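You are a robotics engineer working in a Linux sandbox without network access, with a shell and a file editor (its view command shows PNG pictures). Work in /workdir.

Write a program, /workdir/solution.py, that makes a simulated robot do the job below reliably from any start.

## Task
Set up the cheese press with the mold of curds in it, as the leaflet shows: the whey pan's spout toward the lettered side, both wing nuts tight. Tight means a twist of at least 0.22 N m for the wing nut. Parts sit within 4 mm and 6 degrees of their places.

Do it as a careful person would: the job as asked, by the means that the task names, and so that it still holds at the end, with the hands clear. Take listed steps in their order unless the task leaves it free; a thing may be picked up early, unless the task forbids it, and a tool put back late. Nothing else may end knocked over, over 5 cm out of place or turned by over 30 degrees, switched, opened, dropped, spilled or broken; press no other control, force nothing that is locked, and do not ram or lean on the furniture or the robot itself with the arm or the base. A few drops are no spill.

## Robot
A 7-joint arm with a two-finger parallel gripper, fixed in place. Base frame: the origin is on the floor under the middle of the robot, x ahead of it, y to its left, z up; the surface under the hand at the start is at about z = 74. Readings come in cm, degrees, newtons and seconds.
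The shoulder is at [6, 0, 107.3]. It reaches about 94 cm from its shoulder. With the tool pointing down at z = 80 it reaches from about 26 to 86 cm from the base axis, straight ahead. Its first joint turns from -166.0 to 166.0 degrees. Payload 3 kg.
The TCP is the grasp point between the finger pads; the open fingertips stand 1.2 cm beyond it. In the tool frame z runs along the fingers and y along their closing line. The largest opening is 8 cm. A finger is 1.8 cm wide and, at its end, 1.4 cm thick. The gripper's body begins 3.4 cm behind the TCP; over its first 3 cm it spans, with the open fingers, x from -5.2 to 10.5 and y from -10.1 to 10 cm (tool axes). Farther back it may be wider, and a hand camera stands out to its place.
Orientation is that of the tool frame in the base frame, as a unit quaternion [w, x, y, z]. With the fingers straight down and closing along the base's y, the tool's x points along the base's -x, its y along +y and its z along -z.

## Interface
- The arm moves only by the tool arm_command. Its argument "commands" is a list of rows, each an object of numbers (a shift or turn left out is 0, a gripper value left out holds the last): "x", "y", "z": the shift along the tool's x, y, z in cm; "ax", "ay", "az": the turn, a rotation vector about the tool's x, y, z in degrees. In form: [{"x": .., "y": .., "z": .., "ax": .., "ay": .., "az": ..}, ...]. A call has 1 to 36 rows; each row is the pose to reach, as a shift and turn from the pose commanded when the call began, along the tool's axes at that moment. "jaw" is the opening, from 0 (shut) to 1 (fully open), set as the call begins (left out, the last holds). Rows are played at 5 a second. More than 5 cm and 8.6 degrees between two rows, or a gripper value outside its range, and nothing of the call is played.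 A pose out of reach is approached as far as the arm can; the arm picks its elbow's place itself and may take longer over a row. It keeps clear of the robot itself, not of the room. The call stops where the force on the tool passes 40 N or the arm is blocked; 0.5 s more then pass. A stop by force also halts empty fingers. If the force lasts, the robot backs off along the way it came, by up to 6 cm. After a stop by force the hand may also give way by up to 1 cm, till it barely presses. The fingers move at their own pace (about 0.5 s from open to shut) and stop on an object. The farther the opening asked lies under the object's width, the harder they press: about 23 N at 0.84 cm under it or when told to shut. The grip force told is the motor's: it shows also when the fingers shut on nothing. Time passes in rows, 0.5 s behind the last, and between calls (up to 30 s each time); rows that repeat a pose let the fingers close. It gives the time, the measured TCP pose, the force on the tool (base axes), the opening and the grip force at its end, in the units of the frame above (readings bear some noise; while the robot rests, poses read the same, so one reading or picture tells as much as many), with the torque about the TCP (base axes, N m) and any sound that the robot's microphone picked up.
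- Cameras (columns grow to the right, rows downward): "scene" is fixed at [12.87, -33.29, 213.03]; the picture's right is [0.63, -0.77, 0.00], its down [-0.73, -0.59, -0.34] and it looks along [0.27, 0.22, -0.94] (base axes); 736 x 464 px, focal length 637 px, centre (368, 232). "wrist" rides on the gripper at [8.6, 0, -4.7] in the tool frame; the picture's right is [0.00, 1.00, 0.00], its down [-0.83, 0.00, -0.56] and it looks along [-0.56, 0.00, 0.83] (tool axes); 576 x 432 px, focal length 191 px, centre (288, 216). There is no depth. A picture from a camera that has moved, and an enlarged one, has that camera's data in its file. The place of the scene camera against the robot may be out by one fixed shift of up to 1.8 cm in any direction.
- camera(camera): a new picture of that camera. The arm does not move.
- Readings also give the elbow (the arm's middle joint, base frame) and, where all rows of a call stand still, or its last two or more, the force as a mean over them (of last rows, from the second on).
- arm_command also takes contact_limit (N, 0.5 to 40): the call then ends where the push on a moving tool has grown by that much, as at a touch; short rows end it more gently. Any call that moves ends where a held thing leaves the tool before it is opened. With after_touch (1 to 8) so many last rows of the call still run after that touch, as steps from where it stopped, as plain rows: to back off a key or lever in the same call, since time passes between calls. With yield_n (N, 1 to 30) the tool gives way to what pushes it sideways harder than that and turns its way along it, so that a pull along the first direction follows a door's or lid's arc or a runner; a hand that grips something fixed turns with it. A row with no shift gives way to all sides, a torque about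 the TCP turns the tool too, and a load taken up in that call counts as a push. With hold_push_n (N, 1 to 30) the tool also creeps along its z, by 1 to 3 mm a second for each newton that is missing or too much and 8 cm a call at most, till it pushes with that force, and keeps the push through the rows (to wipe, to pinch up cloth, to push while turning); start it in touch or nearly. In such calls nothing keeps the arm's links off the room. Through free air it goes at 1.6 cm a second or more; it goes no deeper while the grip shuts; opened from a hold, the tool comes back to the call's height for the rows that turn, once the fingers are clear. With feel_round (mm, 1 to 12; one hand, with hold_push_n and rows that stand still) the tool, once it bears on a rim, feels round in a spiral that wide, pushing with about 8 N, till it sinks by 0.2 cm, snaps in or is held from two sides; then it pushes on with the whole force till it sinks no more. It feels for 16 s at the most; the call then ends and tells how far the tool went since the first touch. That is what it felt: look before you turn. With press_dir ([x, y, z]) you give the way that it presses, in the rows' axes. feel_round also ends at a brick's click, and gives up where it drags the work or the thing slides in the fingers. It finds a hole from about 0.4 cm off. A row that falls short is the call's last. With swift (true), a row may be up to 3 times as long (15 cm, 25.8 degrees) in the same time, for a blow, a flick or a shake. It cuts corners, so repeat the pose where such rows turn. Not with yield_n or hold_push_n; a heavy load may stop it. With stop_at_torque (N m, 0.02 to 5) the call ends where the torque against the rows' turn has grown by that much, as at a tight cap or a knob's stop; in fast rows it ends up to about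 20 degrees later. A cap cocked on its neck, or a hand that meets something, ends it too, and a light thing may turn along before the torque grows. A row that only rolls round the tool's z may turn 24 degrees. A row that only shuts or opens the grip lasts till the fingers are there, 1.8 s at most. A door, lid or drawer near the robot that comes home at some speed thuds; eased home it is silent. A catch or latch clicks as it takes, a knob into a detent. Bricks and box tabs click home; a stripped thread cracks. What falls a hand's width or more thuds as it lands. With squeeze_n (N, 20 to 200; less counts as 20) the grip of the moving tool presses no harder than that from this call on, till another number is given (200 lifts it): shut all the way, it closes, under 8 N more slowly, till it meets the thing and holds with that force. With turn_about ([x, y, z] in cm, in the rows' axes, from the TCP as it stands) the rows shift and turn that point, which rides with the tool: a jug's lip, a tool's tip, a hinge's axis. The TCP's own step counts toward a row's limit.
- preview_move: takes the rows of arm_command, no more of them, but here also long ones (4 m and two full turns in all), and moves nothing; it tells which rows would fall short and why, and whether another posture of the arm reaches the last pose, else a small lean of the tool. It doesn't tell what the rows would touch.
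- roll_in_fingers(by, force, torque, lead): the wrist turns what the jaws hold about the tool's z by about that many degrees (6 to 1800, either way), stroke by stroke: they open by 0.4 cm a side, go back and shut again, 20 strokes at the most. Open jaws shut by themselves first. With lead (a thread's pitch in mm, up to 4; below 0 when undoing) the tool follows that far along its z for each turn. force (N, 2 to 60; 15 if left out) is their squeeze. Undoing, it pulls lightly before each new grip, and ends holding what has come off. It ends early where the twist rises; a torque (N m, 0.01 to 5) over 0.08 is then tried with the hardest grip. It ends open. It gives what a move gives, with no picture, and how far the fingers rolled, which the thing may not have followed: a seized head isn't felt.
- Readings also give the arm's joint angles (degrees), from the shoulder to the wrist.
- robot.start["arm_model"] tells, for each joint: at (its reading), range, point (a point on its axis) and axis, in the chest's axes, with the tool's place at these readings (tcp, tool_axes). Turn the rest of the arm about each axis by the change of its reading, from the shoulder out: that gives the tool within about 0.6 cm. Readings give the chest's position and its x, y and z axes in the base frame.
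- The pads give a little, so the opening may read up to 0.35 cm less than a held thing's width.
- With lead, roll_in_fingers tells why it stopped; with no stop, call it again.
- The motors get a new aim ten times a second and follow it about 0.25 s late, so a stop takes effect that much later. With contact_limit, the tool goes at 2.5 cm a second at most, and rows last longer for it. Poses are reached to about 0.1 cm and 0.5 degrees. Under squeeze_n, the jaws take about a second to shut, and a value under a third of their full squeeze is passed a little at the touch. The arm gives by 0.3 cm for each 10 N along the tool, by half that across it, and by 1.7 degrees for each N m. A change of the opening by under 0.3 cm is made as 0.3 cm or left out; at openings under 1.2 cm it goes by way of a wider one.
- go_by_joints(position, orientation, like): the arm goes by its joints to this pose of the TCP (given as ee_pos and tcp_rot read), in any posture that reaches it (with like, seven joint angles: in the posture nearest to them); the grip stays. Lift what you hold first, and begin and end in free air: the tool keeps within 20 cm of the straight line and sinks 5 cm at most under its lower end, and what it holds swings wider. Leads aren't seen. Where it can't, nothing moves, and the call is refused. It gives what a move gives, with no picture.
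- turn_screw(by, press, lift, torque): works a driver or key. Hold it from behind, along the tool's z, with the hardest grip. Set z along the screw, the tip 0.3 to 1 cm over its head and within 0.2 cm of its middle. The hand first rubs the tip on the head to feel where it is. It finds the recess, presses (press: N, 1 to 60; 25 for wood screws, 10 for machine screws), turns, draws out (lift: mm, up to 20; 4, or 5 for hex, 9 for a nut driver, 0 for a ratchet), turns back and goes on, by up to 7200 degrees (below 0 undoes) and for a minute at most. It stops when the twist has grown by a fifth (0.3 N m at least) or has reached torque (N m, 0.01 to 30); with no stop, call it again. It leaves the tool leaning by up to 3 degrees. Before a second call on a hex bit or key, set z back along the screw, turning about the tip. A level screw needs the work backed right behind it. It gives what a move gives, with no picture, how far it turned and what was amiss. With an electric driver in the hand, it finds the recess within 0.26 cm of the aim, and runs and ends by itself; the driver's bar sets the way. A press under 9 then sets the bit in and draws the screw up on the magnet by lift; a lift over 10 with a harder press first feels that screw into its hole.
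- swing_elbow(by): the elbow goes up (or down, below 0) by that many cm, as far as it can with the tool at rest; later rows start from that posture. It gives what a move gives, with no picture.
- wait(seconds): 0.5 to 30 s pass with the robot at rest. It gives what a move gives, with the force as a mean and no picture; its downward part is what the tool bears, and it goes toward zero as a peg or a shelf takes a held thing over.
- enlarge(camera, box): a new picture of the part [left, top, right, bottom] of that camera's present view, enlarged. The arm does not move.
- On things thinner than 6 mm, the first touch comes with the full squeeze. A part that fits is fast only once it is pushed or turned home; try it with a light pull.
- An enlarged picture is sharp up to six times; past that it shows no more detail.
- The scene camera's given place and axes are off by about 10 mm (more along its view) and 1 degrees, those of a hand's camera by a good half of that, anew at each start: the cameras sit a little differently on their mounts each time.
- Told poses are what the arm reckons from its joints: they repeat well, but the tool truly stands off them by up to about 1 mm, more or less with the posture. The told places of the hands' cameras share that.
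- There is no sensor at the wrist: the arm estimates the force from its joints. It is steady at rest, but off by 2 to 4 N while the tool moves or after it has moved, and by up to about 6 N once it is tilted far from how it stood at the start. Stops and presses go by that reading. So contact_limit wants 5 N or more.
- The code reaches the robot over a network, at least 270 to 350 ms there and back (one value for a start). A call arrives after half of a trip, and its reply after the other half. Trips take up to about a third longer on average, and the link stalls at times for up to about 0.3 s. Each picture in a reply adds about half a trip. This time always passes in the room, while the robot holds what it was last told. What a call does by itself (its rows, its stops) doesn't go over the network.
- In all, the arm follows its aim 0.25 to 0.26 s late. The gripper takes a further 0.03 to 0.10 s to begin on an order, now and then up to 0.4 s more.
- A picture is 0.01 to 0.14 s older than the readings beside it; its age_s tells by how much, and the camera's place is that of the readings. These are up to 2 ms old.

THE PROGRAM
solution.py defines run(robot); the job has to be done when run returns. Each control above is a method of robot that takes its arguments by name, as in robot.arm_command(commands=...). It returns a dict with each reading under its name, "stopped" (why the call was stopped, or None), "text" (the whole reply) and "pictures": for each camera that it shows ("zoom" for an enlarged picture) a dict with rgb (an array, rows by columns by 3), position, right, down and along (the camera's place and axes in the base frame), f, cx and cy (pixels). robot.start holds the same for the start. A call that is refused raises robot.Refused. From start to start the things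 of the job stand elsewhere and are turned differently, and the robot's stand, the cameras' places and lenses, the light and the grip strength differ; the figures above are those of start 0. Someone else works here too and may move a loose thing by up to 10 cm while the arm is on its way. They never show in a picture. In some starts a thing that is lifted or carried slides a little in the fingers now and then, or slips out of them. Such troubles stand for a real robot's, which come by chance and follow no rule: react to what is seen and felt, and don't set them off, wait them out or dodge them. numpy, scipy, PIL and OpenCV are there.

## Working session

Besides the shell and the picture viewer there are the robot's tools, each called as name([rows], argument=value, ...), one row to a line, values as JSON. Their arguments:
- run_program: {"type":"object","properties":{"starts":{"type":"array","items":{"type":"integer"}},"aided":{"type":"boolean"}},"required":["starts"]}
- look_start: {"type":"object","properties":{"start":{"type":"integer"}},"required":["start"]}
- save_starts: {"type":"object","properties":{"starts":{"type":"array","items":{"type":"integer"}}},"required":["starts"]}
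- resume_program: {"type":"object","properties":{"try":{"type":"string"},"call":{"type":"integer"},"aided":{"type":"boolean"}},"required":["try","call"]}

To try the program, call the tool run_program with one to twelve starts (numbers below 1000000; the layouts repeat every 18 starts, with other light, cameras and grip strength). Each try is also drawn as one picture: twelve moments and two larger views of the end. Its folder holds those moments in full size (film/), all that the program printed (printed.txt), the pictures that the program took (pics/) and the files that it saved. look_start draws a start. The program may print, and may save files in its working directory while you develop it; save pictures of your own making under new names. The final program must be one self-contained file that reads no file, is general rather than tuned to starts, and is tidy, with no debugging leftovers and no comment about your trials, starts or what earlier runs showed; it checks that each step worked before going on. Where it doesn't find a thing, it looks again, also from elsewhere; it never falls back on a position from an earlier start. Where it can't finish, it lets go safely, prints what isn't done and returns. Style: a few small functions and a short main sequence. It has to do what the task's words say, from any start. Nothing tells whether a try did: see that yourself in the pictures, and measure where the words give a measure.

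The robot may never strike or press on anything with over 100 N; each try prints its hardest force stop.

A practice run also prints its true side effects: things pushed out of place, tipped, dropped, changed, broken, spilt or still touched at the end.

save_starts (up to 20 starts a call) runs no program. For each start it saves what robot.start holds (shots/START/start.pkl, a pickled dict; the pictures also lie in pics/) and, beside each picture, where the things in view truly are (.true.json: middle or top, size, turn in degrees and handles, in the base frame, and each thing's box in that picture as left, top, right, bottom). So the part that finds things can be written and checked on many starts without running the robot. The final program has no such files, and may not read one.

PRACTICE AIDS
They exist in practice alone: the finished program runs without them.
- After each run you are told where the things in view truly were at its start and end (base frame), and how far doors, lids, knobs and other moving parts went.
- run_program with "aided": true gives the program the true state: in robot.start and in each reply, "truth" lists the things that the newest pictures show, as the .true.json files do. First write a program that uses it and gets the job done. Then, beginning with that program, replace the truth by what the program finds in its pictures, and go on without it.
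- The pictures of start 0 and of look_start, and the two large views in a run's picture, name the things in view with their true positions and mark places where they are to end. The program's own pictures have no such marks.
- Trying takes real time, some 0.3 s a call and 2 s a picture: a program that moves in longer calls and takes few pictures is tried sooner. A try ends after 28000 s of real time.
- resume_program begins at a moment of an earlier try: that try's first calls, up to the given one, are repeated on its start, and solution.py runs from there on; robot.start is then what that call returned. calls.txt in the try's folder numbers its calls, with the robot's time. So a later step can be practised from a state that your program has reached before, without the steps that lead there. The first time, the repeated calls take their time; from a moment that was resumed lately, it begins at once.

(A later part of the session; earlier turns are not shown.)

```bash
cd /workdir && wc -l dev/src/*.py && cat dev/src/60_steps.py
```

```text
  142 dev/src/10_geometry.py
  200 dev/src/20_parts.py
  190 dev/src/30_vision.py
  169 dev/src/40_find.py
  310 dev/src/50_arm.py
  575 dev/src/60_steps.py
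 1586 total


# ---------------------------------------------------------------- what is where

SAFE, LEEWAY = TABLE + 29.0, 4.0
HELD, SLID = np.array([0.06, 0.04, 0.06, 0.7, 0.7, 0.7]), np.array([0.4, 0.05, 0.4, 1.0, 6.0, 1.5])


class Bench:
    """The things on the table as far as they are known, and the looks that keep them known."""

    def __init__(self, robot):
        self.arm, self.chain = Arm(robot), Chain(robot.start)
        self.things, self.press, self.scenery, self.top = [], None, np.zeros((0, 3)), None
        self.held, self.hold, self.last_seen, self.refuted = None, None, {}, []

    def obstacles(self, without=None, axis=None):
        points = np.vstack([self.scenery] + [apply(t.at, t.kind.shape.cloud) for t in self.things if t is not without])
        if axis is not None:
            points = points[np.linalg.norm(points[:, :2] - axis[:2, 3], axis=1) > 0.7]
        return cKDTree(points)

    def others(self, thing, shift=np.eye(4)):
        """What may hide a thing; with shift, as it would stand if the press had moved so."""
        if self.held:
            self.held.at = self.arm.at @ self.hold
        return [(t.kind.shape, shift @ t.at if t.seated else t.at) for t in self.things
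                if t is not thing and (t is self.held or apart(t.at, thing.at) < 25)]

    def bulk(self, at):
        """Points that line the hand and its load at a pose."""
        load = [apply(self.hold, self.held.kind.shape.points)] if self.held else []
        return apply(at, np.vstack([hand_balls(8.0)[:, :3], *load]))

    def leeway(self, tools):
        """How far the hand and its load stay from the walls at each pose, as far as that matters."""
        gaps = cKDTree(self.scenery).query([self.bulk(at) for at in tools], distance_upper_bound=LEEWAY)[0]
        return np.minimum(gaps.min(axis=1), LEEWAY)

    def aloft(self, at, swivel=0.0):
        """The pose over another at which the hand and its load pass over everything, and its joint angles."""
        at = raised(at, max(SAFE - self.bulk(at)[:, 2].min(), 0))
        outward = unit(at[:2, 3] - SHOULDER) * np.sign(np.hypot(*at[:2, 3]) - 55)
        tools = np.array([pose(*-back * outward) @ at for back in range(0, 20, 2)])
        joints, margin = self.chain.solve(tools, np.full(len(tools), swivel))
        k = np.argmax(self.leeway(tools) + (margin > 4) * (joints[:, 3] > 38))
        return tools[k], joints[k]

    def rise(self):
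        up = self.aloft(self.arm.at)[0]
        if up[2, 3] > self.arm.at[2, 3] + 0.5:
            self.arm.go(up)

    def travel(self, at, swivel=0.0):
        """Up and across, to the air over a pose. An elbow that stands aside would drift far out on the way."""
        arm = self.arm
        self.rise()
        goal, joints = self.aloft(at, swivel)
        if apart(arm.at, goal) > 10:
            self.set_elbow(arm.at, 0, 20)
        paths = [arm.arc(goal, joints[6], bow) for bow in (0, 8, 16, 24)]
        arm.glide(max(paths, key=lambda path: self.leeway(path).min()))
        self.set_elbow(goal, swivel, 10)

    def set_elbow(self, at, swivel, slack):
        """Swings the third joint to an angle, in steps that keep the tool near its pose."""
        arm = self.arm
        for most in 30, 30, 18, 40:
            if abs(off := swivel - arm.joints[2]) > slack:
                arm.swing(at, self.chain.solve(at[None], [arm.joints[2] + np.clip(off, -most, most)])[0][0])
        if abs(swivel - arm.joints[2]) > 30:
            raise Trouble('the elbow does not swing into place')

    def lookout(self, azimuth, radius=38, height=48, twist=0):
        self.travel(unpolar([azimuth, radius, TABLE + height, twist, 0, 0]))
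        return self.arm.panorama()

    def find_press(self):
        """Finds the press. Gives wide pictures of the table."""
        for azimuth in 30, 0, 60:
            self.press = Survey([self.lookout(azimuth)], []).find(PRESS, 0.3)
            if self.press and (wide := self.calibrate()):
                self.things.append(self.press)
                return wide
        raise Trouble('the press is not to be seen')

    def calibrate(self):
        """Sees the press from all round and from afar, which gives its pose and the error of the camera's mount."""
        press, views, fits = self.press, [], []
        for turn, lean, height in ((-90, 20, 34), (-90, 0, 31), (0, 0, 32), (0, 25, 34), (45, 0, 41), (90, 0, 31),
                                   (90, 20, 34), (170, 0, 32)):
            self.travel(tool_pose(*press.at[:2, 3], TABLE + height, bearing(press.at)[0] + 180 + turn, lean))
            views.append(self.arm.look(press.points, 2.0))
        at, mount = search(PRESS.shape, press.at, views, [2, 2, 0, 0, 0, 5], 0.4), self.arm.mount.copy()
        for reach in 1.2, 0.5:
            at = fit(PRESS.shape, at, views, [2, 2, 0, 0, 0, 5], reach, mount=mount)[0]
        for turn in 0, 180:
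            start = search(PRESS.shape, at @ pose(rz=turn), views, [0.2, 0.6, 0, 0, 0, 0], 0.1)
            fits.append(fit(PRESS.shape, start, views, [1, 1, 0, 0, 0, 3], 0.4, mount=mount) + (mount.copy(),))
        press.at, quality, mount = max(fits, key=lambda f: f[1])
        if quality < 0.5:
            return None
        self.arm.mount, wide = mount, [self.lookout(bearing(press.at)[0] + aside) for aside in (32, 0, -32)]
        for reach in 0.6, 0.4:
            press.at = fit(PRESS.shape, press.at, views + wide, [1, 1, 0, 0, 0, 3], reach, mount=mount)[0]
        return wide

    def find_parts(self, views):
        """Finds the parts in wide pictures, or else by looking further. What is left over in those is scenery."""
        survey = Survey(views, self.things)
        self.things += filter(None, [survey.find(LEAFLET, 0.3)] + [survey.find(kind) for kind in LARGEST_FIRST])
        self.scenery, self.top = survey.scenery(), survey.top
        for kind in dict.fromkeys(LARGEST_FIRST):
            self.loose(kind)
        self.scenery = Survey(views, self.things, self.top).scenery()

    def loose(self, kind):
        """The parts of a kind that are not yet seated, once those that are missing have been looked for."""
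        for _ in range(LARGEST_FIRST.count(kind) - sum(t.kind.name == kind.name for t in self.things)):
            self.things += filter(None, [self.seek(kind)])
        return [t for t in self.things if t.kind.name == kind.name and not t.seated]

    def seek(self, kind):
        """Looks for a part where it was seen last, then all over the table, then for one that lies on something."""
        last = self.last_seen.get(kind.name, self.press.at)
        (azimuth, radius), (ahead, over_press) = bearing(last), bearing(self.press.at)
        fallen, surveys = [other for other in FALLEN if other.upright is kind and kind.name in self.last_seen], []
        for lookout in ((azimuth, np.clip(radius - 6, 38, 66), 38), (ahead + 32,), (ahead - 32,), (ahead, over_press),
                        *[(ahead, over_press, 44, twist) for twist in (90, -90, 170)]):
            surveys.append(Survey([self.lookout(*lookout)], self.things, self.top))
            thing = surveys[-1].find(kind, 0.45, fallen, self.refuted)
            if thing and (thing.kind is not LYING_MOLD or self.check_ends(thing)):
                askew = repeats(thing, self.refuted) and self.seek_askew(thing.kind, thing.at)
                return askew or thing
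        seats = [(self.press.at @ pose(x, 0, z), kind.entry) for other, x, z in STEPS if other is kind]
        hints = (survey.find_askew(kind, self.things, at) for survey in surveys for _, at in survey.guesses(kind)[:3])
        for place in itertools.chain(seats, [(on_table(last),)], ((on_table(hint.at),) for hint in hints if hint)):
            if thing := self.seek_askew(kind, *place):
                return thing
        self.refuted.clear()

    def seek_askew(self, kind, place, *height):
        azimuth, radius = bearing(place)
        views = [self.lookout(azimuth, np.clip(radius, 38, 66), 36, twist) for twist in (-90, 0, 90)]
        return Survey(views, [], self.top).find_askew(kind, self.things, place, *height)

    def check_ends(self, thing):
        """Sees a lying mold from both ends, since from above they look alike. Gives whether it is one."""
        ends, views = [thing.at, thing.at @ pose(rz=180)], []
        for at in ends:
            self.travel(at @ tool_pose(0, 7, 30, 90))
            views.append(self.arm.look(thing.points, 3.0))
        found = [locate(thing.kind, at, views, 2.0, 12, self.others(thing)) for at in ends]
        NOTE(' ends', [f[1] for f in found])
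        thing.at, quality = max(found, key=lambda f: f[1])
        return quality > 0.25

    def forget(self, thing):
        self.things.remove(thing)
        self.last_seen[thing.kind.name] = thing.at

    def refute(self, thing, why):
        self.things.remove(thing)
        self.refuted.append(thing)
        self.last_seen.setdefault(thing.kind.name, thing.at)
        return Trouble(f'the {thing.kind.name} {why}')

    def sight(self, thing, shift, turn, least=0.5):
        """Looks at a resting thing anew; it has to be about where it was."""
        view = self.arm.look(thing.points, shift + 0.5)
        at, quality = locate(thing.kind, thing.at, [view], shift, turn, self.others(thing))
        if quality < least * thing.kind.vivid:
            raise self.refute(thing, 'is not where it was')
        thing.at = at

    def check_spout(self, pan):
        """The pan is square but for its spout, so that is looked for on all four sides."""
        sides = [pan.at @ pose(rz=turn) for turn in (0, 90, 180, 270)]
        view = self.arm.look(np.vstack([apply(at, SPOUT.points) for at in sides]))
        found = [fit(SPOUT, at, [view], 0.1 * LEVEL, 0.15, self.others(pan) + [(PAN_SHAPE, at)])[1] for at in sides]
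        NOTE('spout', np.array(found))
        if np.argmax(found):
            pan.at = sides[np.argmax(found)]
            raise Trouble("the whey pan's spout is on another side")

    def fit_press(self, at):
        view, others = self.arm.look(apply(at, PRESS.shape.points)), self.others(self.press, at @ inv(self.press.at))
        if len(view.edges(PRESS.shape, at, others)[0]) < 80:
            return at, 0.0
        return fit(PRESS.shape, at, [view], [0.1, 0.1, 0, 0, 0, 0.4], 0.25, others)

    def check_press(self):
        """Follows the press, and what is on it, if it has been nudged or moved. Gives whether it was seen."""
        press = self.press
        at, quality = self.fit_press(press.at)
        if 0 < quality < 0.65:
            load = [(self.held.kind.shape, self.held.at)] if self.held else []
            moved = self.fit_press(locate(PRESS, press.at, [self.arm.look()], 11, 25, load)[0])
            at, quality = max((at, quality), moved, key=lambda f: f[1])
        if quality > 0.5:
            shift = at @ inv(press.at)
            for thing in [press] + [t for t in self.things if t.seated]:
                thing.at = shift @ thing.at
        return quality > 0.5

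    def inspect(self):
        """Measures how the part sits in the fingers. A slide must fit clearly better, most of all a level one."""
        arm, thing = self.arm, self.held
        shape, others = thing.kind.shape, self.others(thing)
        view = arm.look(thing.points)
        at, quality = fit(shape, thing.at, [view], HELD * thing.kind.settle, 0.3, others, view.tool)
        slid = search(shape, thing.at, [view], [0.9, 0, 0.9, 0, 14, 0], 0.15, others, view.tool)
        slid, better = fit(shape, slid, [view], SLID, 0.3, others, view.tool)
        slide = unpose(pose(*-view.tool[:3, 3]) @ slid @ inv(thing.at) @ pose(*view.tool[:3, 3]))
        if better > quality + 0.04 + 0.4 * np.linalg.norm(slide[:2]) + 0.02 * np.linalg.norm(slide[3:]):
            at, quality = slid, better
        if quality < 0.25 or not arm.holds:
            raise Trouble(f'the {thing.kind.name} is not in the fingers as it was')
        self.hold = inv(view.tool) @ at


# ---------------------------------------------------------------- taking and placing

NUDGES = [(0, 0), (0, 0), (1, 0), (-1, 0), (0, 1), (0, -1)]


class Handling(Bench):
    def __init__(self, robot):
        super().__init__(robot)
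        self.tried, self.opening = collections.Counter(), 8.0

    def seat(self, step):
        kind, x, z = step
        seat = self.press.at @ pose(x, 0, z)
        if kind in (FOLLOWER, PUSHER):
            seat[:2, 3] = next(t for t in self.things if t.kind is (MOLD if kind is FOLLOWER else FOLLOWER)).at[:2, 3]
        return pose(*seat[:3, 3], rz=bearing(seat)[0] + 70) if kind is NUT else seat

    def stance(self, kind, grip, at, obstacles):
        return best_stance(self.chain, [at @ pose(rz=turn) @ grip.at for turn in kind.turns()], grip, obstacles)

    def plan(self, thing, seat=None):
        """The cheapest way to take a thing and seat it; without a stance at the seat it has to be parked first."""
        kind, best = thing.kind, Plan(np.inf, thing)
        around, around_seat = self.obstacles(thing), self.obstacles(thing, seat)
        for cost, grip in sorted(((g.cost + self.tried[g], g) for g in kind.grips), key=lambda pair: pair[0]):
            if cost >= best.cost:
                break
            pick, put = self.stance(kind, grip, thing.at, around), None
            if grip.use == 'rake':
                raked = apply(grip.drawn(pick.at) @ thing.at, kind.shape.cloud)
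                if around.query(raked)[0].min() < 1:
                    continue
            if grip.use == 'tip':
                cost += self.stance(kind, grip, thing.at @ kind.tipped(grip.release), around).cost
            if grip.use == 'seat' and seat is not None and cost + pick.cost < best.cost:
                put = self.stance(kind, grip, seat, around_seat)
                put = put if put.cost < PARKING else None
            cost += pick.cost + (put.cost if put else PARKING)
            if cost < best.cost:
                best = Plan(cost, thing, grip, pick, put)
        return best

    def choose(self, step):
        """The plan for a step's part or, if that cannot be reached, for moving its nearest neighbour away."""
        loose = self.loose(step[0])
        if not loose:
            raise Trouble(f'the {step[0].name} is not to be seen')
        plan = min((self.plan(thing, self.seat(step)) for thing in loose), key=lambda p: p.cost)
        neighbours = [t for t in self.things if t.kind.grips and not t.seated and 0 < apart(t.at, plan.thing.at) < 22]
        for neighbour in sorted(neighbours, key=lambda t: apart(t.at, plan.thing.at)):
            plan = plan if plan.grip else self.plan(neighbour)
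        if not plan.grip:
            raise self.refute(loose[0], 'cannot be reached')
        return plan

    def reach(self, plan):
        """Brings the open fingers down round a part, which is checked on the way for having been moved."""
        arm, thing, grip = self.arm, plan.thing, plan.grip
        thing.at, self.opening = plan.pick.at @ inv(grip.at), grip.opening
        self.travel(plan.pick.at, plan.pick.swivel)
        arm.fingers(self.opening)
        care = 0.5 if grip.use == 'pinch' else 1
        self.sight(thing, 1.5, 12, 0.4 * care)
        if thing.kind is PAN:
            self.check_spout(thing)
        self.tried[grip] += 1
        back = grip.drawn(plan.pick.at, grip.use != 'rake')
        arm.sink(raised(back @ thing.at @ grip.at, 6))
        self.sight(thing, 0.5, 4, 0.55 * care)
        arm.sink(raised(back @ thing.at @ grip.at, 0 if back[:2, 3].any() else 2.5))
        arm.sink(thing.at @ grip.at, 8)

    def rake(self, plan):
        """Draws a bar that lies too far out to be gripped nearer, with a finger behind it."""
        arm, begin = self.arm, self.arm.at
        arm.move(plan.grip.drawn(begin) @ begin, 2.5, contact_limit=9)
        plan.thing.at = pose(*(arm.at - begin)[:2, 3] * 0.9) @ plan.thing.at
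        self.tried[plan.grip] -= 1
        arm.go(plan.grip.drawn(begin, -0.1) @ arm.at, 4)

    def grasp(self, plan):
        arm, thing, grip = self.arm, plan.thing, plan.grip
        arm.fingers(0, squeeze_n=thing.kind.squeeze)
        if not arm.holds or grip.use != 'pinch' and abs(arm.width - grip.width) > min(0.45, grip.width / 2):
            raise self.refute(thing, 'is not between the fingers')
        self.tried[grip] -= 1

    def tip(self, plan):
        """Stands up a fallen part that would swing in the fingers if its edge left the table."""
        arm, thing, grip = self.arm, plan.thing, plan.grip
        self.grasp(plan)
        self.forget(thing)
        angles = np.linspace(thing.kind.angle, grip.release, 31)[1:]
        path = [thing.at @ thing.kind.tipped(angle) @ grip.at for angle in angles]
        arm.play([unpose(inv(arm.at) @ at) for at in path], contact_limit=15)

    def lift(self, plan):
        arm, thing, grip = self.arm, plan.thing, plan.grip
        self.grasp(plan)
        self.held, self.hold = thing, inv(arm.at) @ thing.at
        arm.go(raised(arm.at, 3), 6)
        if grip.use != 'pinch':
            self.inspect()
        if grip.use == 'turn':
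            thing.kind, self.hold = grip.becomes or thing.kind.upright, self.hold @ inv(thing.kind.tipped(grip.release))

    def over(self, place, height):
        """The tool's pose that brings the held part over a place, turned as little as its symmetry allows."""
        turn, period = heading((inv(place) @ self.arm.at @ self.hold)[:2, 0]), self.held.kind.period
        return raised(place, height) @ pose(rz=turn - wrap(turn, period) if period else turn) @ inv(self.hold)

    def lower(self, place, height, depth=0.3):
        """Lets the held part down from a height till it bears on something. Gives how far over the place that is."""
        arm = self.arm
        arm.sink(self.over(place, height))
        arm.move(self.over(place, -depth), 2.0, contact_limit=7)
        if not arm.holds:
            raise Trouble(f'the {self.held.kind.name} left the fingers')
        return (arm.at @ self.hold)[2, 3] - place[2, 3]

    def let_go(self, place):
        arm, thing = self.arm, self.held
        thing.at = place @ pose(rz=heading((inv(place) @ arm.at @ self.hold)[:2, 0]))
        arm.fingers(self.opening)
        self.held = None

    def park(self):
        """Sets the held part down where it has room and is easy to take. One that had a fall is then sought anew."""
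        thing, kind, obstacles = self.held, self.held.kind, self.obstacles(self.held)
        outline = kind.shape.cloud[::len(kind.shape.cloud) // 60 + 1]
        inland = ~widened(~self.top, (np.abs(outline[:, :2]).max() + 5) / CELL) & (AWAY > 42) & (AWAY < 68)
        places = [pose(*xy, TABLE, rz=turn) for xy in CHART[::8, ::8][inland[::8, ::8]] for turn in kind.turns(45)]
        rooms = [obstacles.query(apply(at, outline) * [1, 1, 0] + [0, 0, TABLE + 1])[0].min() for at in places]
        best, place, stance = np.inf, None, None
        for n, k in enumerate(np.argsort(rooms)[:-150:-1]):
            if rooms[k] < 1 or n >= 24 and best < PARKING:
                break
            now = self.stance(kind, Grip(inv(self.hold), 0, self.opening), raised(places[k], 0.6), obstacles)
            later = self.stance(kind, kind.grips[0], places[k], obstacles)
            if now.cost + min(later.cost, PARKING) < best:
                best, place, stance = now.cost + min(later.cost, PARKING), places[k], now
        if not stance:
            raise Trouble(f'there is no room to set the {kind.name} down')
        self.travel(stance.at, stance.swivel)
        self.lower(place, 2.5, 0.0)
        self.let_go(place)
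        self.tried.update(grip for grip in kind.grips if grip.use in ('park', 'pinch'))
        if kind.name in self.last_seen:
            self.forget(thing)

    def carry(self, plan):
        """Brings the held part over the press and sees where that stands, from aside if the part hides it."""
        self.travel(plan.put.at, plan.put.swivel)
        self.inspect()
        above, seen = self.arm.at, self.check_press()
        for aside in sorted((above @ pose(y=y) for y in (12, -12)), key=lambda at: abs(bearing(at)[1] - 50)):
            if not seen:
                self.arm.go(aside)
                seen = self.check_press()
                self.arm.go(above)
        if not seen:
            raise Trouble('the press is not to be seen')

    def put(self, step):
        arm, thing, kind = self.arm, self.held, self.held.kind
        for nudge in NUDGES:
            arm.sink(self.over(self.seat(step), kind.entry + 1.5))
            self.check_press()
            self.inspect()
            rest = self.lower(pose(*0.2 * arm.at[:2, :2] @ nudge) @ self.seat(step), kind.entry + 0.5)
            NOTE('seat', kind.name, rest)
            if rest < 0.45:
                break
            arm.go(raised(arm.at, kind.entry + 1 - rest), 4)
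        else:
            raise Trouble(f'the {kind.name} does not go into its place')
        self.let_go(self.seat(step))
        arm.go(raised(arm.at, 5), 8)
        self.check_press()
        self.sight(thing, 0.5, 4, 0.45)
        off = unpose(inv(self.seat(step)) @ thing.at)
        if np.linalg.norm(off[:2]) > (0.45 if kind is SPRING else 0.3) or abs(wrap(off[5], kind.period or 1)) > 4:
            raise Trouble(f'the {kind.name} sits beside its place')
        thing.seated = True

    def recover(self, step=None):
        """Frees the hand. A part that has left it over its seat is first looked for there."""
        arm, thing = self.arm, self.held
        if thing:
            arm.fingers(0)
            thing.at = arm.at @ self.hold
            if arm.holds:
                self.park()
            elif step and thing.kind is step[0] and apart(thing.at, self.seat(step)) < 3:
                self.let_go(self.seat(step))
            else:
                self.held = None
                self.forget(thing)
        arm.fingers(self.opening)
        self.rise()


# ---------------------------------------------------------------- the job

ATTEMPTS = 16           # at each step
TIGHT = 0.3             # N m: the twist asked for, with a margin for the error of its reading
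FORK = 3.0              # the opening at which the fingers' edges drive a nut's wings
SNUG = TABLE + 21.95    # under this height a nut is about to meet the top bar


class Job(Handling):
    def rod_top(self, x):
        """Measures a rod's end from two sides; the wrist ends wound back for the first turn of the nut."""
        arm, tip, views = self.arm, self.press.at @ pose(x, 0, ROD_TOP), []
        for twist in -20, 160:
            arm.roll_to(twist)
            views.append(arm.look(apply(tip, [(0, 0, 0), (0, 0, -1)]), 0.8))
        tip = search(ROD_END, tip, views, [0.4, 0.4, 0, 0, 0, 0], 0.1)
        tip, quality = fit(ROD_END, tip, views, [0.3, 0.3, 0.2, 0, 0, 0], 0.15)
        if quality < 0.45:
            raise Trouble("the rod's end is not to be seen")
        return tip

    def start_nut(self, step):
        """Sets the held nut on its rod's end, into which it sinks a little, and gives it its first turn."""
        arm, nut = self.arm, self.held
        for nudge in NUDGES:
            arm.sink(self.over(self.seat(step), ROD_TOP - step[2] + 2.0))
            tip = self.rod_top(step[1])
            self.inspect()
            place = pose(*tip[:2, 3], tip[2, 3] - 0.6, rz=heading((arm.at @ self.hold)[:2, 0]))
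            rest = self.lower(pose(*0.15 * arm.at[:2, :2] @ nudge) @ place, 1.0)
            NOTE('seat', nut.kind.name, rest)
            if rest < 0.25:
                break
            arm.go(raised(arm.at, 1.5), 4)
        else:
            raise Trouble('the wing nut does not go onto its rod')
        arm.screw(arm.twist + 60, 12)
        self.let_go(place)
        self.sight_nut(nut)
        nut.seated = True

    def sight_nut(self, nut):
        view = self.arm.look(nut.points)
        at = search(NUT.shape, nut.at, [view], [0.4, 0.4, 0, 0, 0, 90], 0.1)
        at, quality = fit(NUT.shape, at, [view], [0.1, 0.1, 0.1, 0, 0, 5], 0.2)
        if quality < 0.4:
            raise Trouble('a wing nut is not on its rod')
        nut.at = at

    def straddle(self, nut):
        """Brings the open fingers round a nut on its rod, with the wrist wound back."""
        arm, azimuth = self.arm, bearing(nut.at)[0]
        if not near(pose(*arm.at[:3, 3]), pose(*nut.at[:3, 3]), 3, 1):
            self.travel(tool_pose(*nut.at[:3, 3], azimuth + 270))
            arm.fingers(self.opening)
            self.check_press()
            self.sight_nut(nut)
            arm.sink(tool_pose(*nut.at[:3, 3] + [0, 0, 2], azimuth + 270))
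        self.sight_nut(nut)
        twist = (heading(nut.at[:2, 0]) - azimuth - 10) % 180 - 15
        arm.roll_to(twist)
        arm.go(tool_pose(*nut.at[:3, 3] + [0, 0, 2], azimuth + 180 + twist), 4)

    def turn_nut(self, nut):
        """Gives a nut up to half a turn, with the fingers as a fork. Gives whether it is tight."""
        arm = self.arm
        self.straddle(nut)
        arm.fingers(FORK)
        free = arm.torque
        if arm.screw(arm.twist + 60, 12 if nut.at[2, 3] > SNUG else 3):
            for _ in range(12):
                if arm.torque < free + 2 * TIGHT:
                    arm.play([(0, 0, 0, 0, 0, 1)] * 2)
        wound = arm.torque
        arm.fingers(self.opening)
        NOTE('twist', wound - arm.torque, nut.at[2, 3])
        return wound - arm.torque > TIGHT

    def run_down(self, nut):
        """Screws a nut down to just over the top bar, so that neither nut tips the bars."""
        for _ in range(20):
            if nut.at[2, 3] < SNUG + PITCH / 2:
                return True
            if self.turn_nut(nut) and nut.at[2, 3] > SNUG + PITCH:
                raise Trouble('a wing nut jams on its rod')
        nut.seated = False
        raise Trouble('a wing nut does not take its thread')

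    def tighten(self):
        """Tightens the nuts in turn, till each one is still tight after the other."""
        tight = []
        for nut in [t for t in self.things if t.kind is NUT] * 12:
            tight.append(self.turn_nut(nut))
            if tight[-3:] == [True] * 3:
                return True
        return False

    def install(self, step):
        """Takes a step of the leaflet one move further. Gives whether it is done."""
        kind = step[0]
        thing = next((t for t in self.things if t.kind is kind and t.seated and apart(t.at, self.seat(step)) < 3), None)
        if not thing:
            plan = self.choose(step)
            self.reach(plan)
            if plan.grip.use in ('rake', 'tip'):
                (self.rake if plan.grip.use == 'rake' else self.tip)(plan)
                return False
            self.lift(plan)
            if not plan.put:
                self.park()
                return False
            self.carry(plan)
            (self.start_nut if kind is NUT else self.put)(step)
            thing = plan.thing
        return kind is not NUT or self.run_down(thing)

    def insist(self, action, failure, *step):
        """Repeats an action till it is done, and frees the hand in between."""
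        for attempt in range(ATTEMPTS):
            try:
                if attempt:
                    self.recover(*step)
                if action(*step):
                    return
            except Trouble as trouble:
                print(f'Again: {trouble}.')
        raise Trouble(failure)

    def withdraw(self):
        """Leaves the hand empty and clear. A part that finds no better place is set down right where it is."""
        arm = self.arm
        with contextlib.suppress(Trouble):
            self.recover()
        if self.held:
            lowest = apply(arm.at @ self.hold, self.held.kind.shape.points)[:, 2].min()
            arm.move(raised(arm.at, TABLE - lowest), 2.5, contact_limit=7)
            self.let_go(arm.at @ self.hold)
        with contextlib.suppress(Trouble):
            self.travel(unpolar([bearing(arm.at)[0], 40, TABLE + 45, 0, 0, 0]))


def run(robot):
    job = Job(robot)
    try:
        job.find_parts(job.find_press())
        for step in STEPS:
            job.insist(job.install, f'the {step[0].name} is not in its place', step)
        job.insist(job.tighten, 'the wing nuts are not tight')
        print('The press is set up and both wing nuts are tight.')
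    except Trouble as trouble:
        print(f'Not done: {trouble}.')
    job.withdraw()
```

```bash
cd /workdir && cat dev/src/50_arm.py
```

```text
# ---------------------------------------------------------------- the arm


class Trouble(Exception):
    """A step did not work out."""


class Arm:
    """Moves the tool in the base frame and takes pictures; `at` is where the tool is believed to be."""

    def __init__(self, robot):
        self.robot, self.mount, self.bias = robot, np.eye(4), np.zeros(3)
        self.lens = robot.start['pictures']['wrist']
        self.take(robot.start)

    def take(self, reading, aim=None):
        """Readings are noisy, so the aim counts as reached unless they clearly differ from it."""
        self.reading = reading
        w, x, y, z = reading['tcp_rot']
        self.at = pose(*(reading['ee_pos'] + self.bias))
        self.at[:3, :3] = Rotation.from_quat([x, y, z, w]).as_matrix()
        if aim is not None and not reading['stopped'] and near(self.at, aim, 0.25, 1.2):
            self.at = aim
        return reading['stopped']

    @property
    def width(self):
        return self.reading['grip_width']

    @property
    def holds(self):
        return self.width > 0.12

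    @property
    def torque(self):
        return self.reading['moment'][2]

    @property
    def joints(self):
        return np.array(self.reading['joint angles'])

    @property
    def twist(self):
        return polar(self.at, self.joints[6])[3]

    def view(self, picture):
        view = View(picture, self.mount, self.width)
        self.bias += 0.3 * (view.tool[:3, 3] - self.reading['ee_pos'] - self.bias)
        self.at = view.tool
        return view

    def look(self, points=None, margin=1.0):
        """A picture, enlarged so that it holds the points and a margin (cm) round them."""
        if points is not None:
            size = np.array(self.lens['rgb'].shape[1::-1])
            points = apply(inv(self.at @ CAMERA @ self.mount), points)
            depth = np.maximum(points[:, 2:], 1.0)
            pixels = self.lens['f'] * points[:, :2] / depth + size / 2
            slack = self.lens['f'] * margin / depth
            low, high = np.clip((pixels - slack).min(axis=0), 0, size), np.clip((pixels + slack).max(axis=0), 0, size)
            half = size / 2 * max(1 / 6, ((high - low) / size).max())
            middle = np.clip((low + high) / 2, half, size - half)
            if half[0] < 0.47 * size[0]:
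                box = np.r_[middle - half, middle + half].round().tolist()
                return self.view(self.robot.enlarge(camera='wrist', box=box)['pictures']['zoom'])
        return self.view(self.robot.camera(camera='wrist')['pictures']['wrist'])

    def panorama(self):
        """A picture with three times the detail, put together from enlarged parts of evened brightness."""
        whole = self.robot.camera(camera='wrist')['pictures']['wrist']
        rgb = cv2.resize(whole['rgb'], None, fx=3, fy=3, interpolation=cv2.INTER_CUBIC)
        height, width = whole['rgb'].shape[:2]
        for left, top in itertools.product((0, width, 2 * width), (0, height)):
            box = [left / 3, top / 3, (left + width) / 3, (top + height) / 3]
            part = self.robot.enlarge(camera='wrist', box=box)['pictures']['zoom']['rgb']
            tile = rgb[top:top + height, left:left + width]
            wanted, given = (cv2.blur(image + np.float32(5), (81, 81)) for image in (tile, part))
            tile[:] = np.clip(part * wanted / given, 0, 255)
        return self.view({**whole, 'rgb': rgb, **{key: 3 * whole[key] for key in ('f', 'cx', 'cy')}})

    def play(self, steps, **options):
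        rows = [dict(zip(('x', 'y', 'z', 'ax', 'ay', 'az'), map(float, step))) for step in steps]
        return self.take(self.robot.arm_command(commands=rows, **options), self.at @ pose(*steps[-1]))

    def move(self, goal, speed=14.0, **options):
        """A straight move that starts and ends softly (speed in cm/s). Gives why it stopped, if it did."""
        step = unpose(inv(self.at) @ goal)
        rows = min(int(max(np.linalg.norm(step[:3]) * 5 / speed, np.linalg.norm(step[3:]) / 5)) + 1, 36)
        share = np.arange(1, rows + 1) / rows if 'contact_limit' in options else eased(rows)
        return self.play(np.outer(share, step), **options)

    def go(self, goal, speed=14.0):
        """A move through free air."""
        self.move(goal, speed)
        self.expect(goal)

    def sink(self, goal, touch=12):
        """A slow move down among the things, which ends at any touch."""
        self.move(goal, 2.5, contact_limit=touch)
        self.expect(goal)

    def arc(self, goal, roll, bow):
        """A path round the robot's axis, bowed toward it by some cm, that brings the last joint to about roll."""
        begin, end = polar(self.at, self.joints[6]), polar(goal, roll)
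        length = np.abs(end - begin) * [np.radians(max(begin[1], end[1])), 1, 1, 0, 0, 0] + [0, 3 * bow, 0, 0, 0, 0]
        turn = abs(end[0] - begin[0] + end[3] - begin[3]) + np.linalg.norm((end - begin)[4:])
        shares = eased(int(max(np.linalg.norm(length) / 2.8, turn / 5)) + 2)
        path = begin + np.outer(shares, end - begin)
        path[:, 1] = np.maximum(path[:, 1] - bow * np.sin(np.pi * shares), np.minimum(path[:, 1], 38))
        return [unpolar(values) for values in path]

    def glide(self, path):
        for first in range(0, len(path), 36):
            if self.play([unpose(inv(self.at) @ at) for at in path[first:first + 36]]):
                break
        self.expect(path[-1])

    def roll_to(self, twist):
        turn = self.twist - twist
        goal, rows = self.at @ pose(rz=turn), int(abs(turn) / 20) + 1
        self.play([(0, 0, 0, 0, 0, turn * row / rows) for row in range(1, rows + 1)])
        self.expect(goal)

    def screw(self, angle, pace):
        """Rolls on along a nut's thread, by pace degrees a row. Gives whether the twist ended that early."""
        rows = int(angle / pace) + 1
        for part in np.array_split(np.full(rows, angle / rows), rows // 35 + 1):
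            turns = np.cumsum([*part, 0])
            if self.play([(0, 0, PITCH * turn / 360, 0, 0, turn) for turn in turns], stop_at_torque=0.5):
                return True
        return False

    def expect(self, goal):
        if self.reading['stopped'] or not near(self.at, goal, 1.0, 4.0):
            raise Trouble(f'the arm did not arrive ({self.reading["stopped"] or "out of reach"})')

    def swing(self, goal, joints):
        """A move by the joints, into a given posture, if the robot finds a way."""
        x, y, z, w = Rotation.from_matrix(goal[:3, :3]).as_quat().tolist()
        with contextlib.suppress(self.robot.Refused):
            self.take(self.robot.go_by_joints(position=(goal[:3, 3] - self.bias).tolist(), orientation=[w, x, y, z],
                                              like=joints.tolist()), goal)
            self.expect(goal)

    def fingers(self, opening, **options):
        for _ in range(3):
            self.play(np.zeros((2, 6)), jaw=float(np.clip(opening / 8, 0, 1)), **options)
            if abs(self.width - opening) < 0.4 or self.reading['finger_force'] > 8:
                break


def eased(rows):
    share = np.arange(1, rows + 1) / rows
    return 3 * share ** 2 - 2 * share ** 3


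def bearing(at):
    """A pose's azimuth and distance from the first joint's axis."""
    out = at[:2, 3] - SHOULDER
    return heading(out), np.linalg.norm(out)


def polar(at, roll):
    """A tool pose as azimuth, radius, height, twist (the one nearest to the last joint's roll) and lean."""
    azimuth, radius = bearing(at)
    lean = Rotation.align_vectors(-at[:3, 2], [0, 0, 1])[0]
    twist = wrap(heading(lean.inv().apply(at[:3, 0])) - azimuth - 180 + roll) - roll
    return np.r_[azimuth, radius, at[2, 3], twist, apply(pose(rz=-azimuth), lean.as_rotvec(degrees=True))[:2]]


def unpolar(values):
    azimuth, radius, z, twist, rx, ry = values
    return pose(*SHOULDER, rz=azimuth) @ pose(radius, 0, z, rx, ry) @ tool_pose(0, 0, 0, 180 + twist)


def balls(xs, ys, zs, radius, margin):
    """Rows of (x, y, z, radius, wanted margin) that line a box."""
    axes = [np.linspace(min(v) + radius, max(v) - radius, int(np.ceil((np.ptp(v) - 2 * radius) / (1.4 * radius))) + 1)
            for v in (xs, ys, zs)]
    return [(*p, radius, margin) for p in itertools.product(*axes) if any(v in (a[0], a[-1]) for v, a in zip(p, axes))]


@functools.cache
def hand_balls(opening):
    """The hand, its camera and its fingers as balls."""
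    rows = (balls((-2.1, 2.1), (-10.1, 10.1), (-10.5, -3.4), 1.2, 1.0)
            + balls((-5.2, -2.4), (-1.6, 1.6), (-8.6, -4.7), 0.8, 1.0)
            + balls((-3, 3), (-9.5, 9.5), (-14.5, -10.5), 1.8, 1.2)
            + [(3 * np.cos(a), 3 * np.sin(a), z, 1.5, 1.2) for a in np.arange(12) * np.pi / 6 for z in (-11.8, -14)]
            + [(9.0, y, -6.7, 1.65, 1.0) for y in (-0.4, 0.4)]
            + [(x, 0, 0.4 * x - 10.7, 0.9, 1.0) for x in (3, 4.2, 5.4, 6.6)])
    for s in (-1, 1):
        inner = opening / 2
        rows += balls((-0.9, 0.9), (s * inner, s * (inner + 1.4)), (-0.5, 1.2), 0.45, 0.2)
        rows += [(x, s * (inner + y), z, 0.7, 0.4) for x in (-0.3, 0.3)
                 for y, z in ((1.5, -1.2), (2.1, -2.1), (2.1, -3))]
    return np.array(rows)


class Chain:
    """The arm's kinematics, worked out for many postures at once."""

    def __init__(self, start):
        model = start['arm_model']
        self.zero, self.limits = np.array(model['at']), np.array(model['range'])
        self.points, self.axes = np.array(model['point']) + start['chest position'], unit(np.array(model['axis']))
        self.tool = pose(*np.add(model['tcp'], start['chest position']))
        self.tool[:3, :3] = Rotation.from_matrix(np.array(model['tool_axes']).T).as_matrix()
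        wrist, ahead, left = self.points[5], self.axes[4], self.axes[5]
        forearm = [(0, 0, 5), (0, 4.5, 5), (0, 8.5, 5), (5, 9, 4), (10, 9, 4), (14, 8, 4.2),
                   (18, 5, 5.5), (23, 1, 6), (30, 0, 6)]
        head = [apply(self.tool, (0, 0, z)) for z in (-17, -21, -25)]
        self.balls = ([(4, wrist - back * ahead + side * left, r) for back, side, r in forearm]
                      + [(5, p, 4.8) for p in head + [(head[1] + wrist) / 2]])

    def links(self, joints):
        """For each posture and joint, how the link behind that joint has moved from the model's posture."""
        moves = np.tile(np.eye(4), (len(joints), 7, 1, 1))
        turns = Rotation.from_rotvec(((joints - self.zero)[..., None] * self.axes).reshape(-1, 3), degrees=True)
        moves[..., :3, :3] = turns.as_matrix().reshape(-1, 7, 3, 3)
        moves[..., :3, 3] = self.points - np.einsum('nkij,kj->nki', moves[..., :3, :3], self.points)
        for k in range(1, 7):
            moves[:, k] = moves[:, k - 1] @ moves[:, k]
        return moves

    def follow(self, goals, joints, rounds=6, weights=np.ones(7)):
        """Joint angles for tool poses, reached from the given ones by least motion, and their margins to the limits."""
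        for _ in range(rounds):
            moves = self.links(joints)
            axes = np.einsum('nkij,kj->nki', moves[..., :3, :3], self.axes)
            points = np.einsum('nkij,kj->nki', moves[..., :3, :3], self.points) + moves[..., :3, 3]
            tools = moves[:, 6] @ self.tool
            turn = Rotation.from_matrix(goals[:, :3, :3] @ tools[:, :3, :3].transpose(0, 2, 1)).as_rotvec()
            error = np.c_[goals[:, :3, 3] - tools[:, :3, 3], 30 * turn]
            slopes = np.dstack([np.cross(axes, tools[:, None, :3, 3] - points), 30 * axes]) * weights[:, None]
            damped = slopes.transpose(0, 2, 1) @ slopes + 0.5 * np.eye(6)
            step = np.degrees(slopes @ np.linalg.solve(damped, error[..., None]))[..., 0]
            joints = joints + step / np.maximum(1, np.abs(step).max(axis=1, keepdims=True) / 20)
            joints[:, 3] = np.maximum(joints[:, 3], 34)
        margins = np.minimum(joints - self.limits[:, 0], self.limits[:, 1] - joints) / [1, 1, 1, 0.4, 1, 1, 1]
        return joints, np.where(np.linalg.norm(error, axis=1) < 0.3, margins.min(axis=1), -1)

    def solve(self, goals, swivels):
        """The same for given angles of the third joint, which swings the elbow aside."""
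        azimuth = heading((goals[:, :2, 3] - SHOULDER).T)
        joints = np.tile([0.0, 10, 0, 110, 0, 60, 0], (len(goals), 1))
        joints[:, 0], joints[:, 2] = azimuth - swivels, swivels
        joints[:, 6] = azimuth - heading(goals[:, :2, 0].T) + 180
        joints = self.follow(goals, joints, 12, np.arange(7) != 2)[0]
        joints[:, 6] = wrap(joints[:, 6] - self.limits[6].mean()) + self.limits[6].mean()
        return self.follow(goals, joints, 3, np.arange(7) != 2)

    def room(self, joints, obstacles):
        """The forearm's and wrist's distance from the obstacles, in wanted margins."""
        moves = self.links(joints)
        gaps = [obstacles.query(moves[:, k, :3, :3] @ p + moves[:, k, :3, 3], distance_upper_bound=12)[0] - r
                for k, p, r in self.balls]
        return np.min(gaps, axis=0) / 2.0


def hand_room(tools, opening, obstacles):
    """The hand's distance from the obstacles and the table, in wanted margins, at these poses and over them."""
    rows = hand_balls(opening)
    centres = rows[:, :3] @ tools[:, :3, :3].transpose(0, 2, 1) + tools[:, None, :3, 3]
    gaps = np.min([obstacles.query(centres + [0, 0, up], distance_upper_bound=4)[0] for up in (0, 3, 7)], axis=0)
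    return ((np.minimum(gaps, centres[..., 2] - TABLE) - rows[:, 3]) / rows[:, 4]).min(axis=1)


@dataclass
class Stance:
    at: np.ndarray
    swivel: float = 0.0
    cost: float = 0.0


PARKING = 6.0  # what it costs, against an awkward stance, to set a part down and take it anew


@dataclass
class Plan:
    cost: float
    thing: Thing
    grip: Grip = None
    pick: Stance = None
    put: Stance = None


def best_stance(chain, tools, grip, obstacles):
    """Of several tool poses the one that the arm comes down to with most room; its cost is infinite if none will do."""
    tools = np.array(tools)
    hand = np.min([hand_room(np.array([grip.drawn(at, share) @ at for at in tools]), grip.opening, obstacles)
                   for share in (0, 1)], axis=0)
    picks, swivels = np.array(list(itertools.product(np.argsort(-hand, kind='stable'), (0, -25, 25, -45, 45)))).T
    usable = hand[picks] >= min(0.3, hand.max())
    tools, hand, swivels = tools[picks[usable]], hand[picks[usable]], swivels[usable]
    joints, margin, room = None, np.inf, np.inf
    for up, back in (1, 0), (0.65, 0), (0.4, 0), (0.2, 0), (0, 0), (0, 1), (0.2, 1), (0.4, 1):
        if back and not grip.pull:
            break
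        goals = np.array([raised(grip.drawn(at, back) @ at, up * max(TABLE + 27 - at[2, 3], 0)) for at in tools])
        joints, spare = chain.solve(goals, swivels) if joints is None else chain.follow(goals, joints)
        margin, room = np.minimum(margin, spare), np.minimum(room, chain.room(joints, obstacles))
    cramped = 3 * np.maximum(1.6 - hand, 0) ** 2 + 3 * np.maximum(1.6 - room, 0) ** 2
    strained = np.maximum(1 - margin / 25, 0) ** 2 + np.maximum(1 - (joints[:, 3] - 34) / 20, 0) ** 2
    costs = cramped + strained + np.abs(swivels) / 80 + np.abs(joints[:, 6] + 20) / 400
    costs[(np.minimum(hand, room) < 0.3) | (margin < 5)] = np.inf
    k = costs.argmin()
    return Stance(tools[k], swivels[k], costs[k])
```

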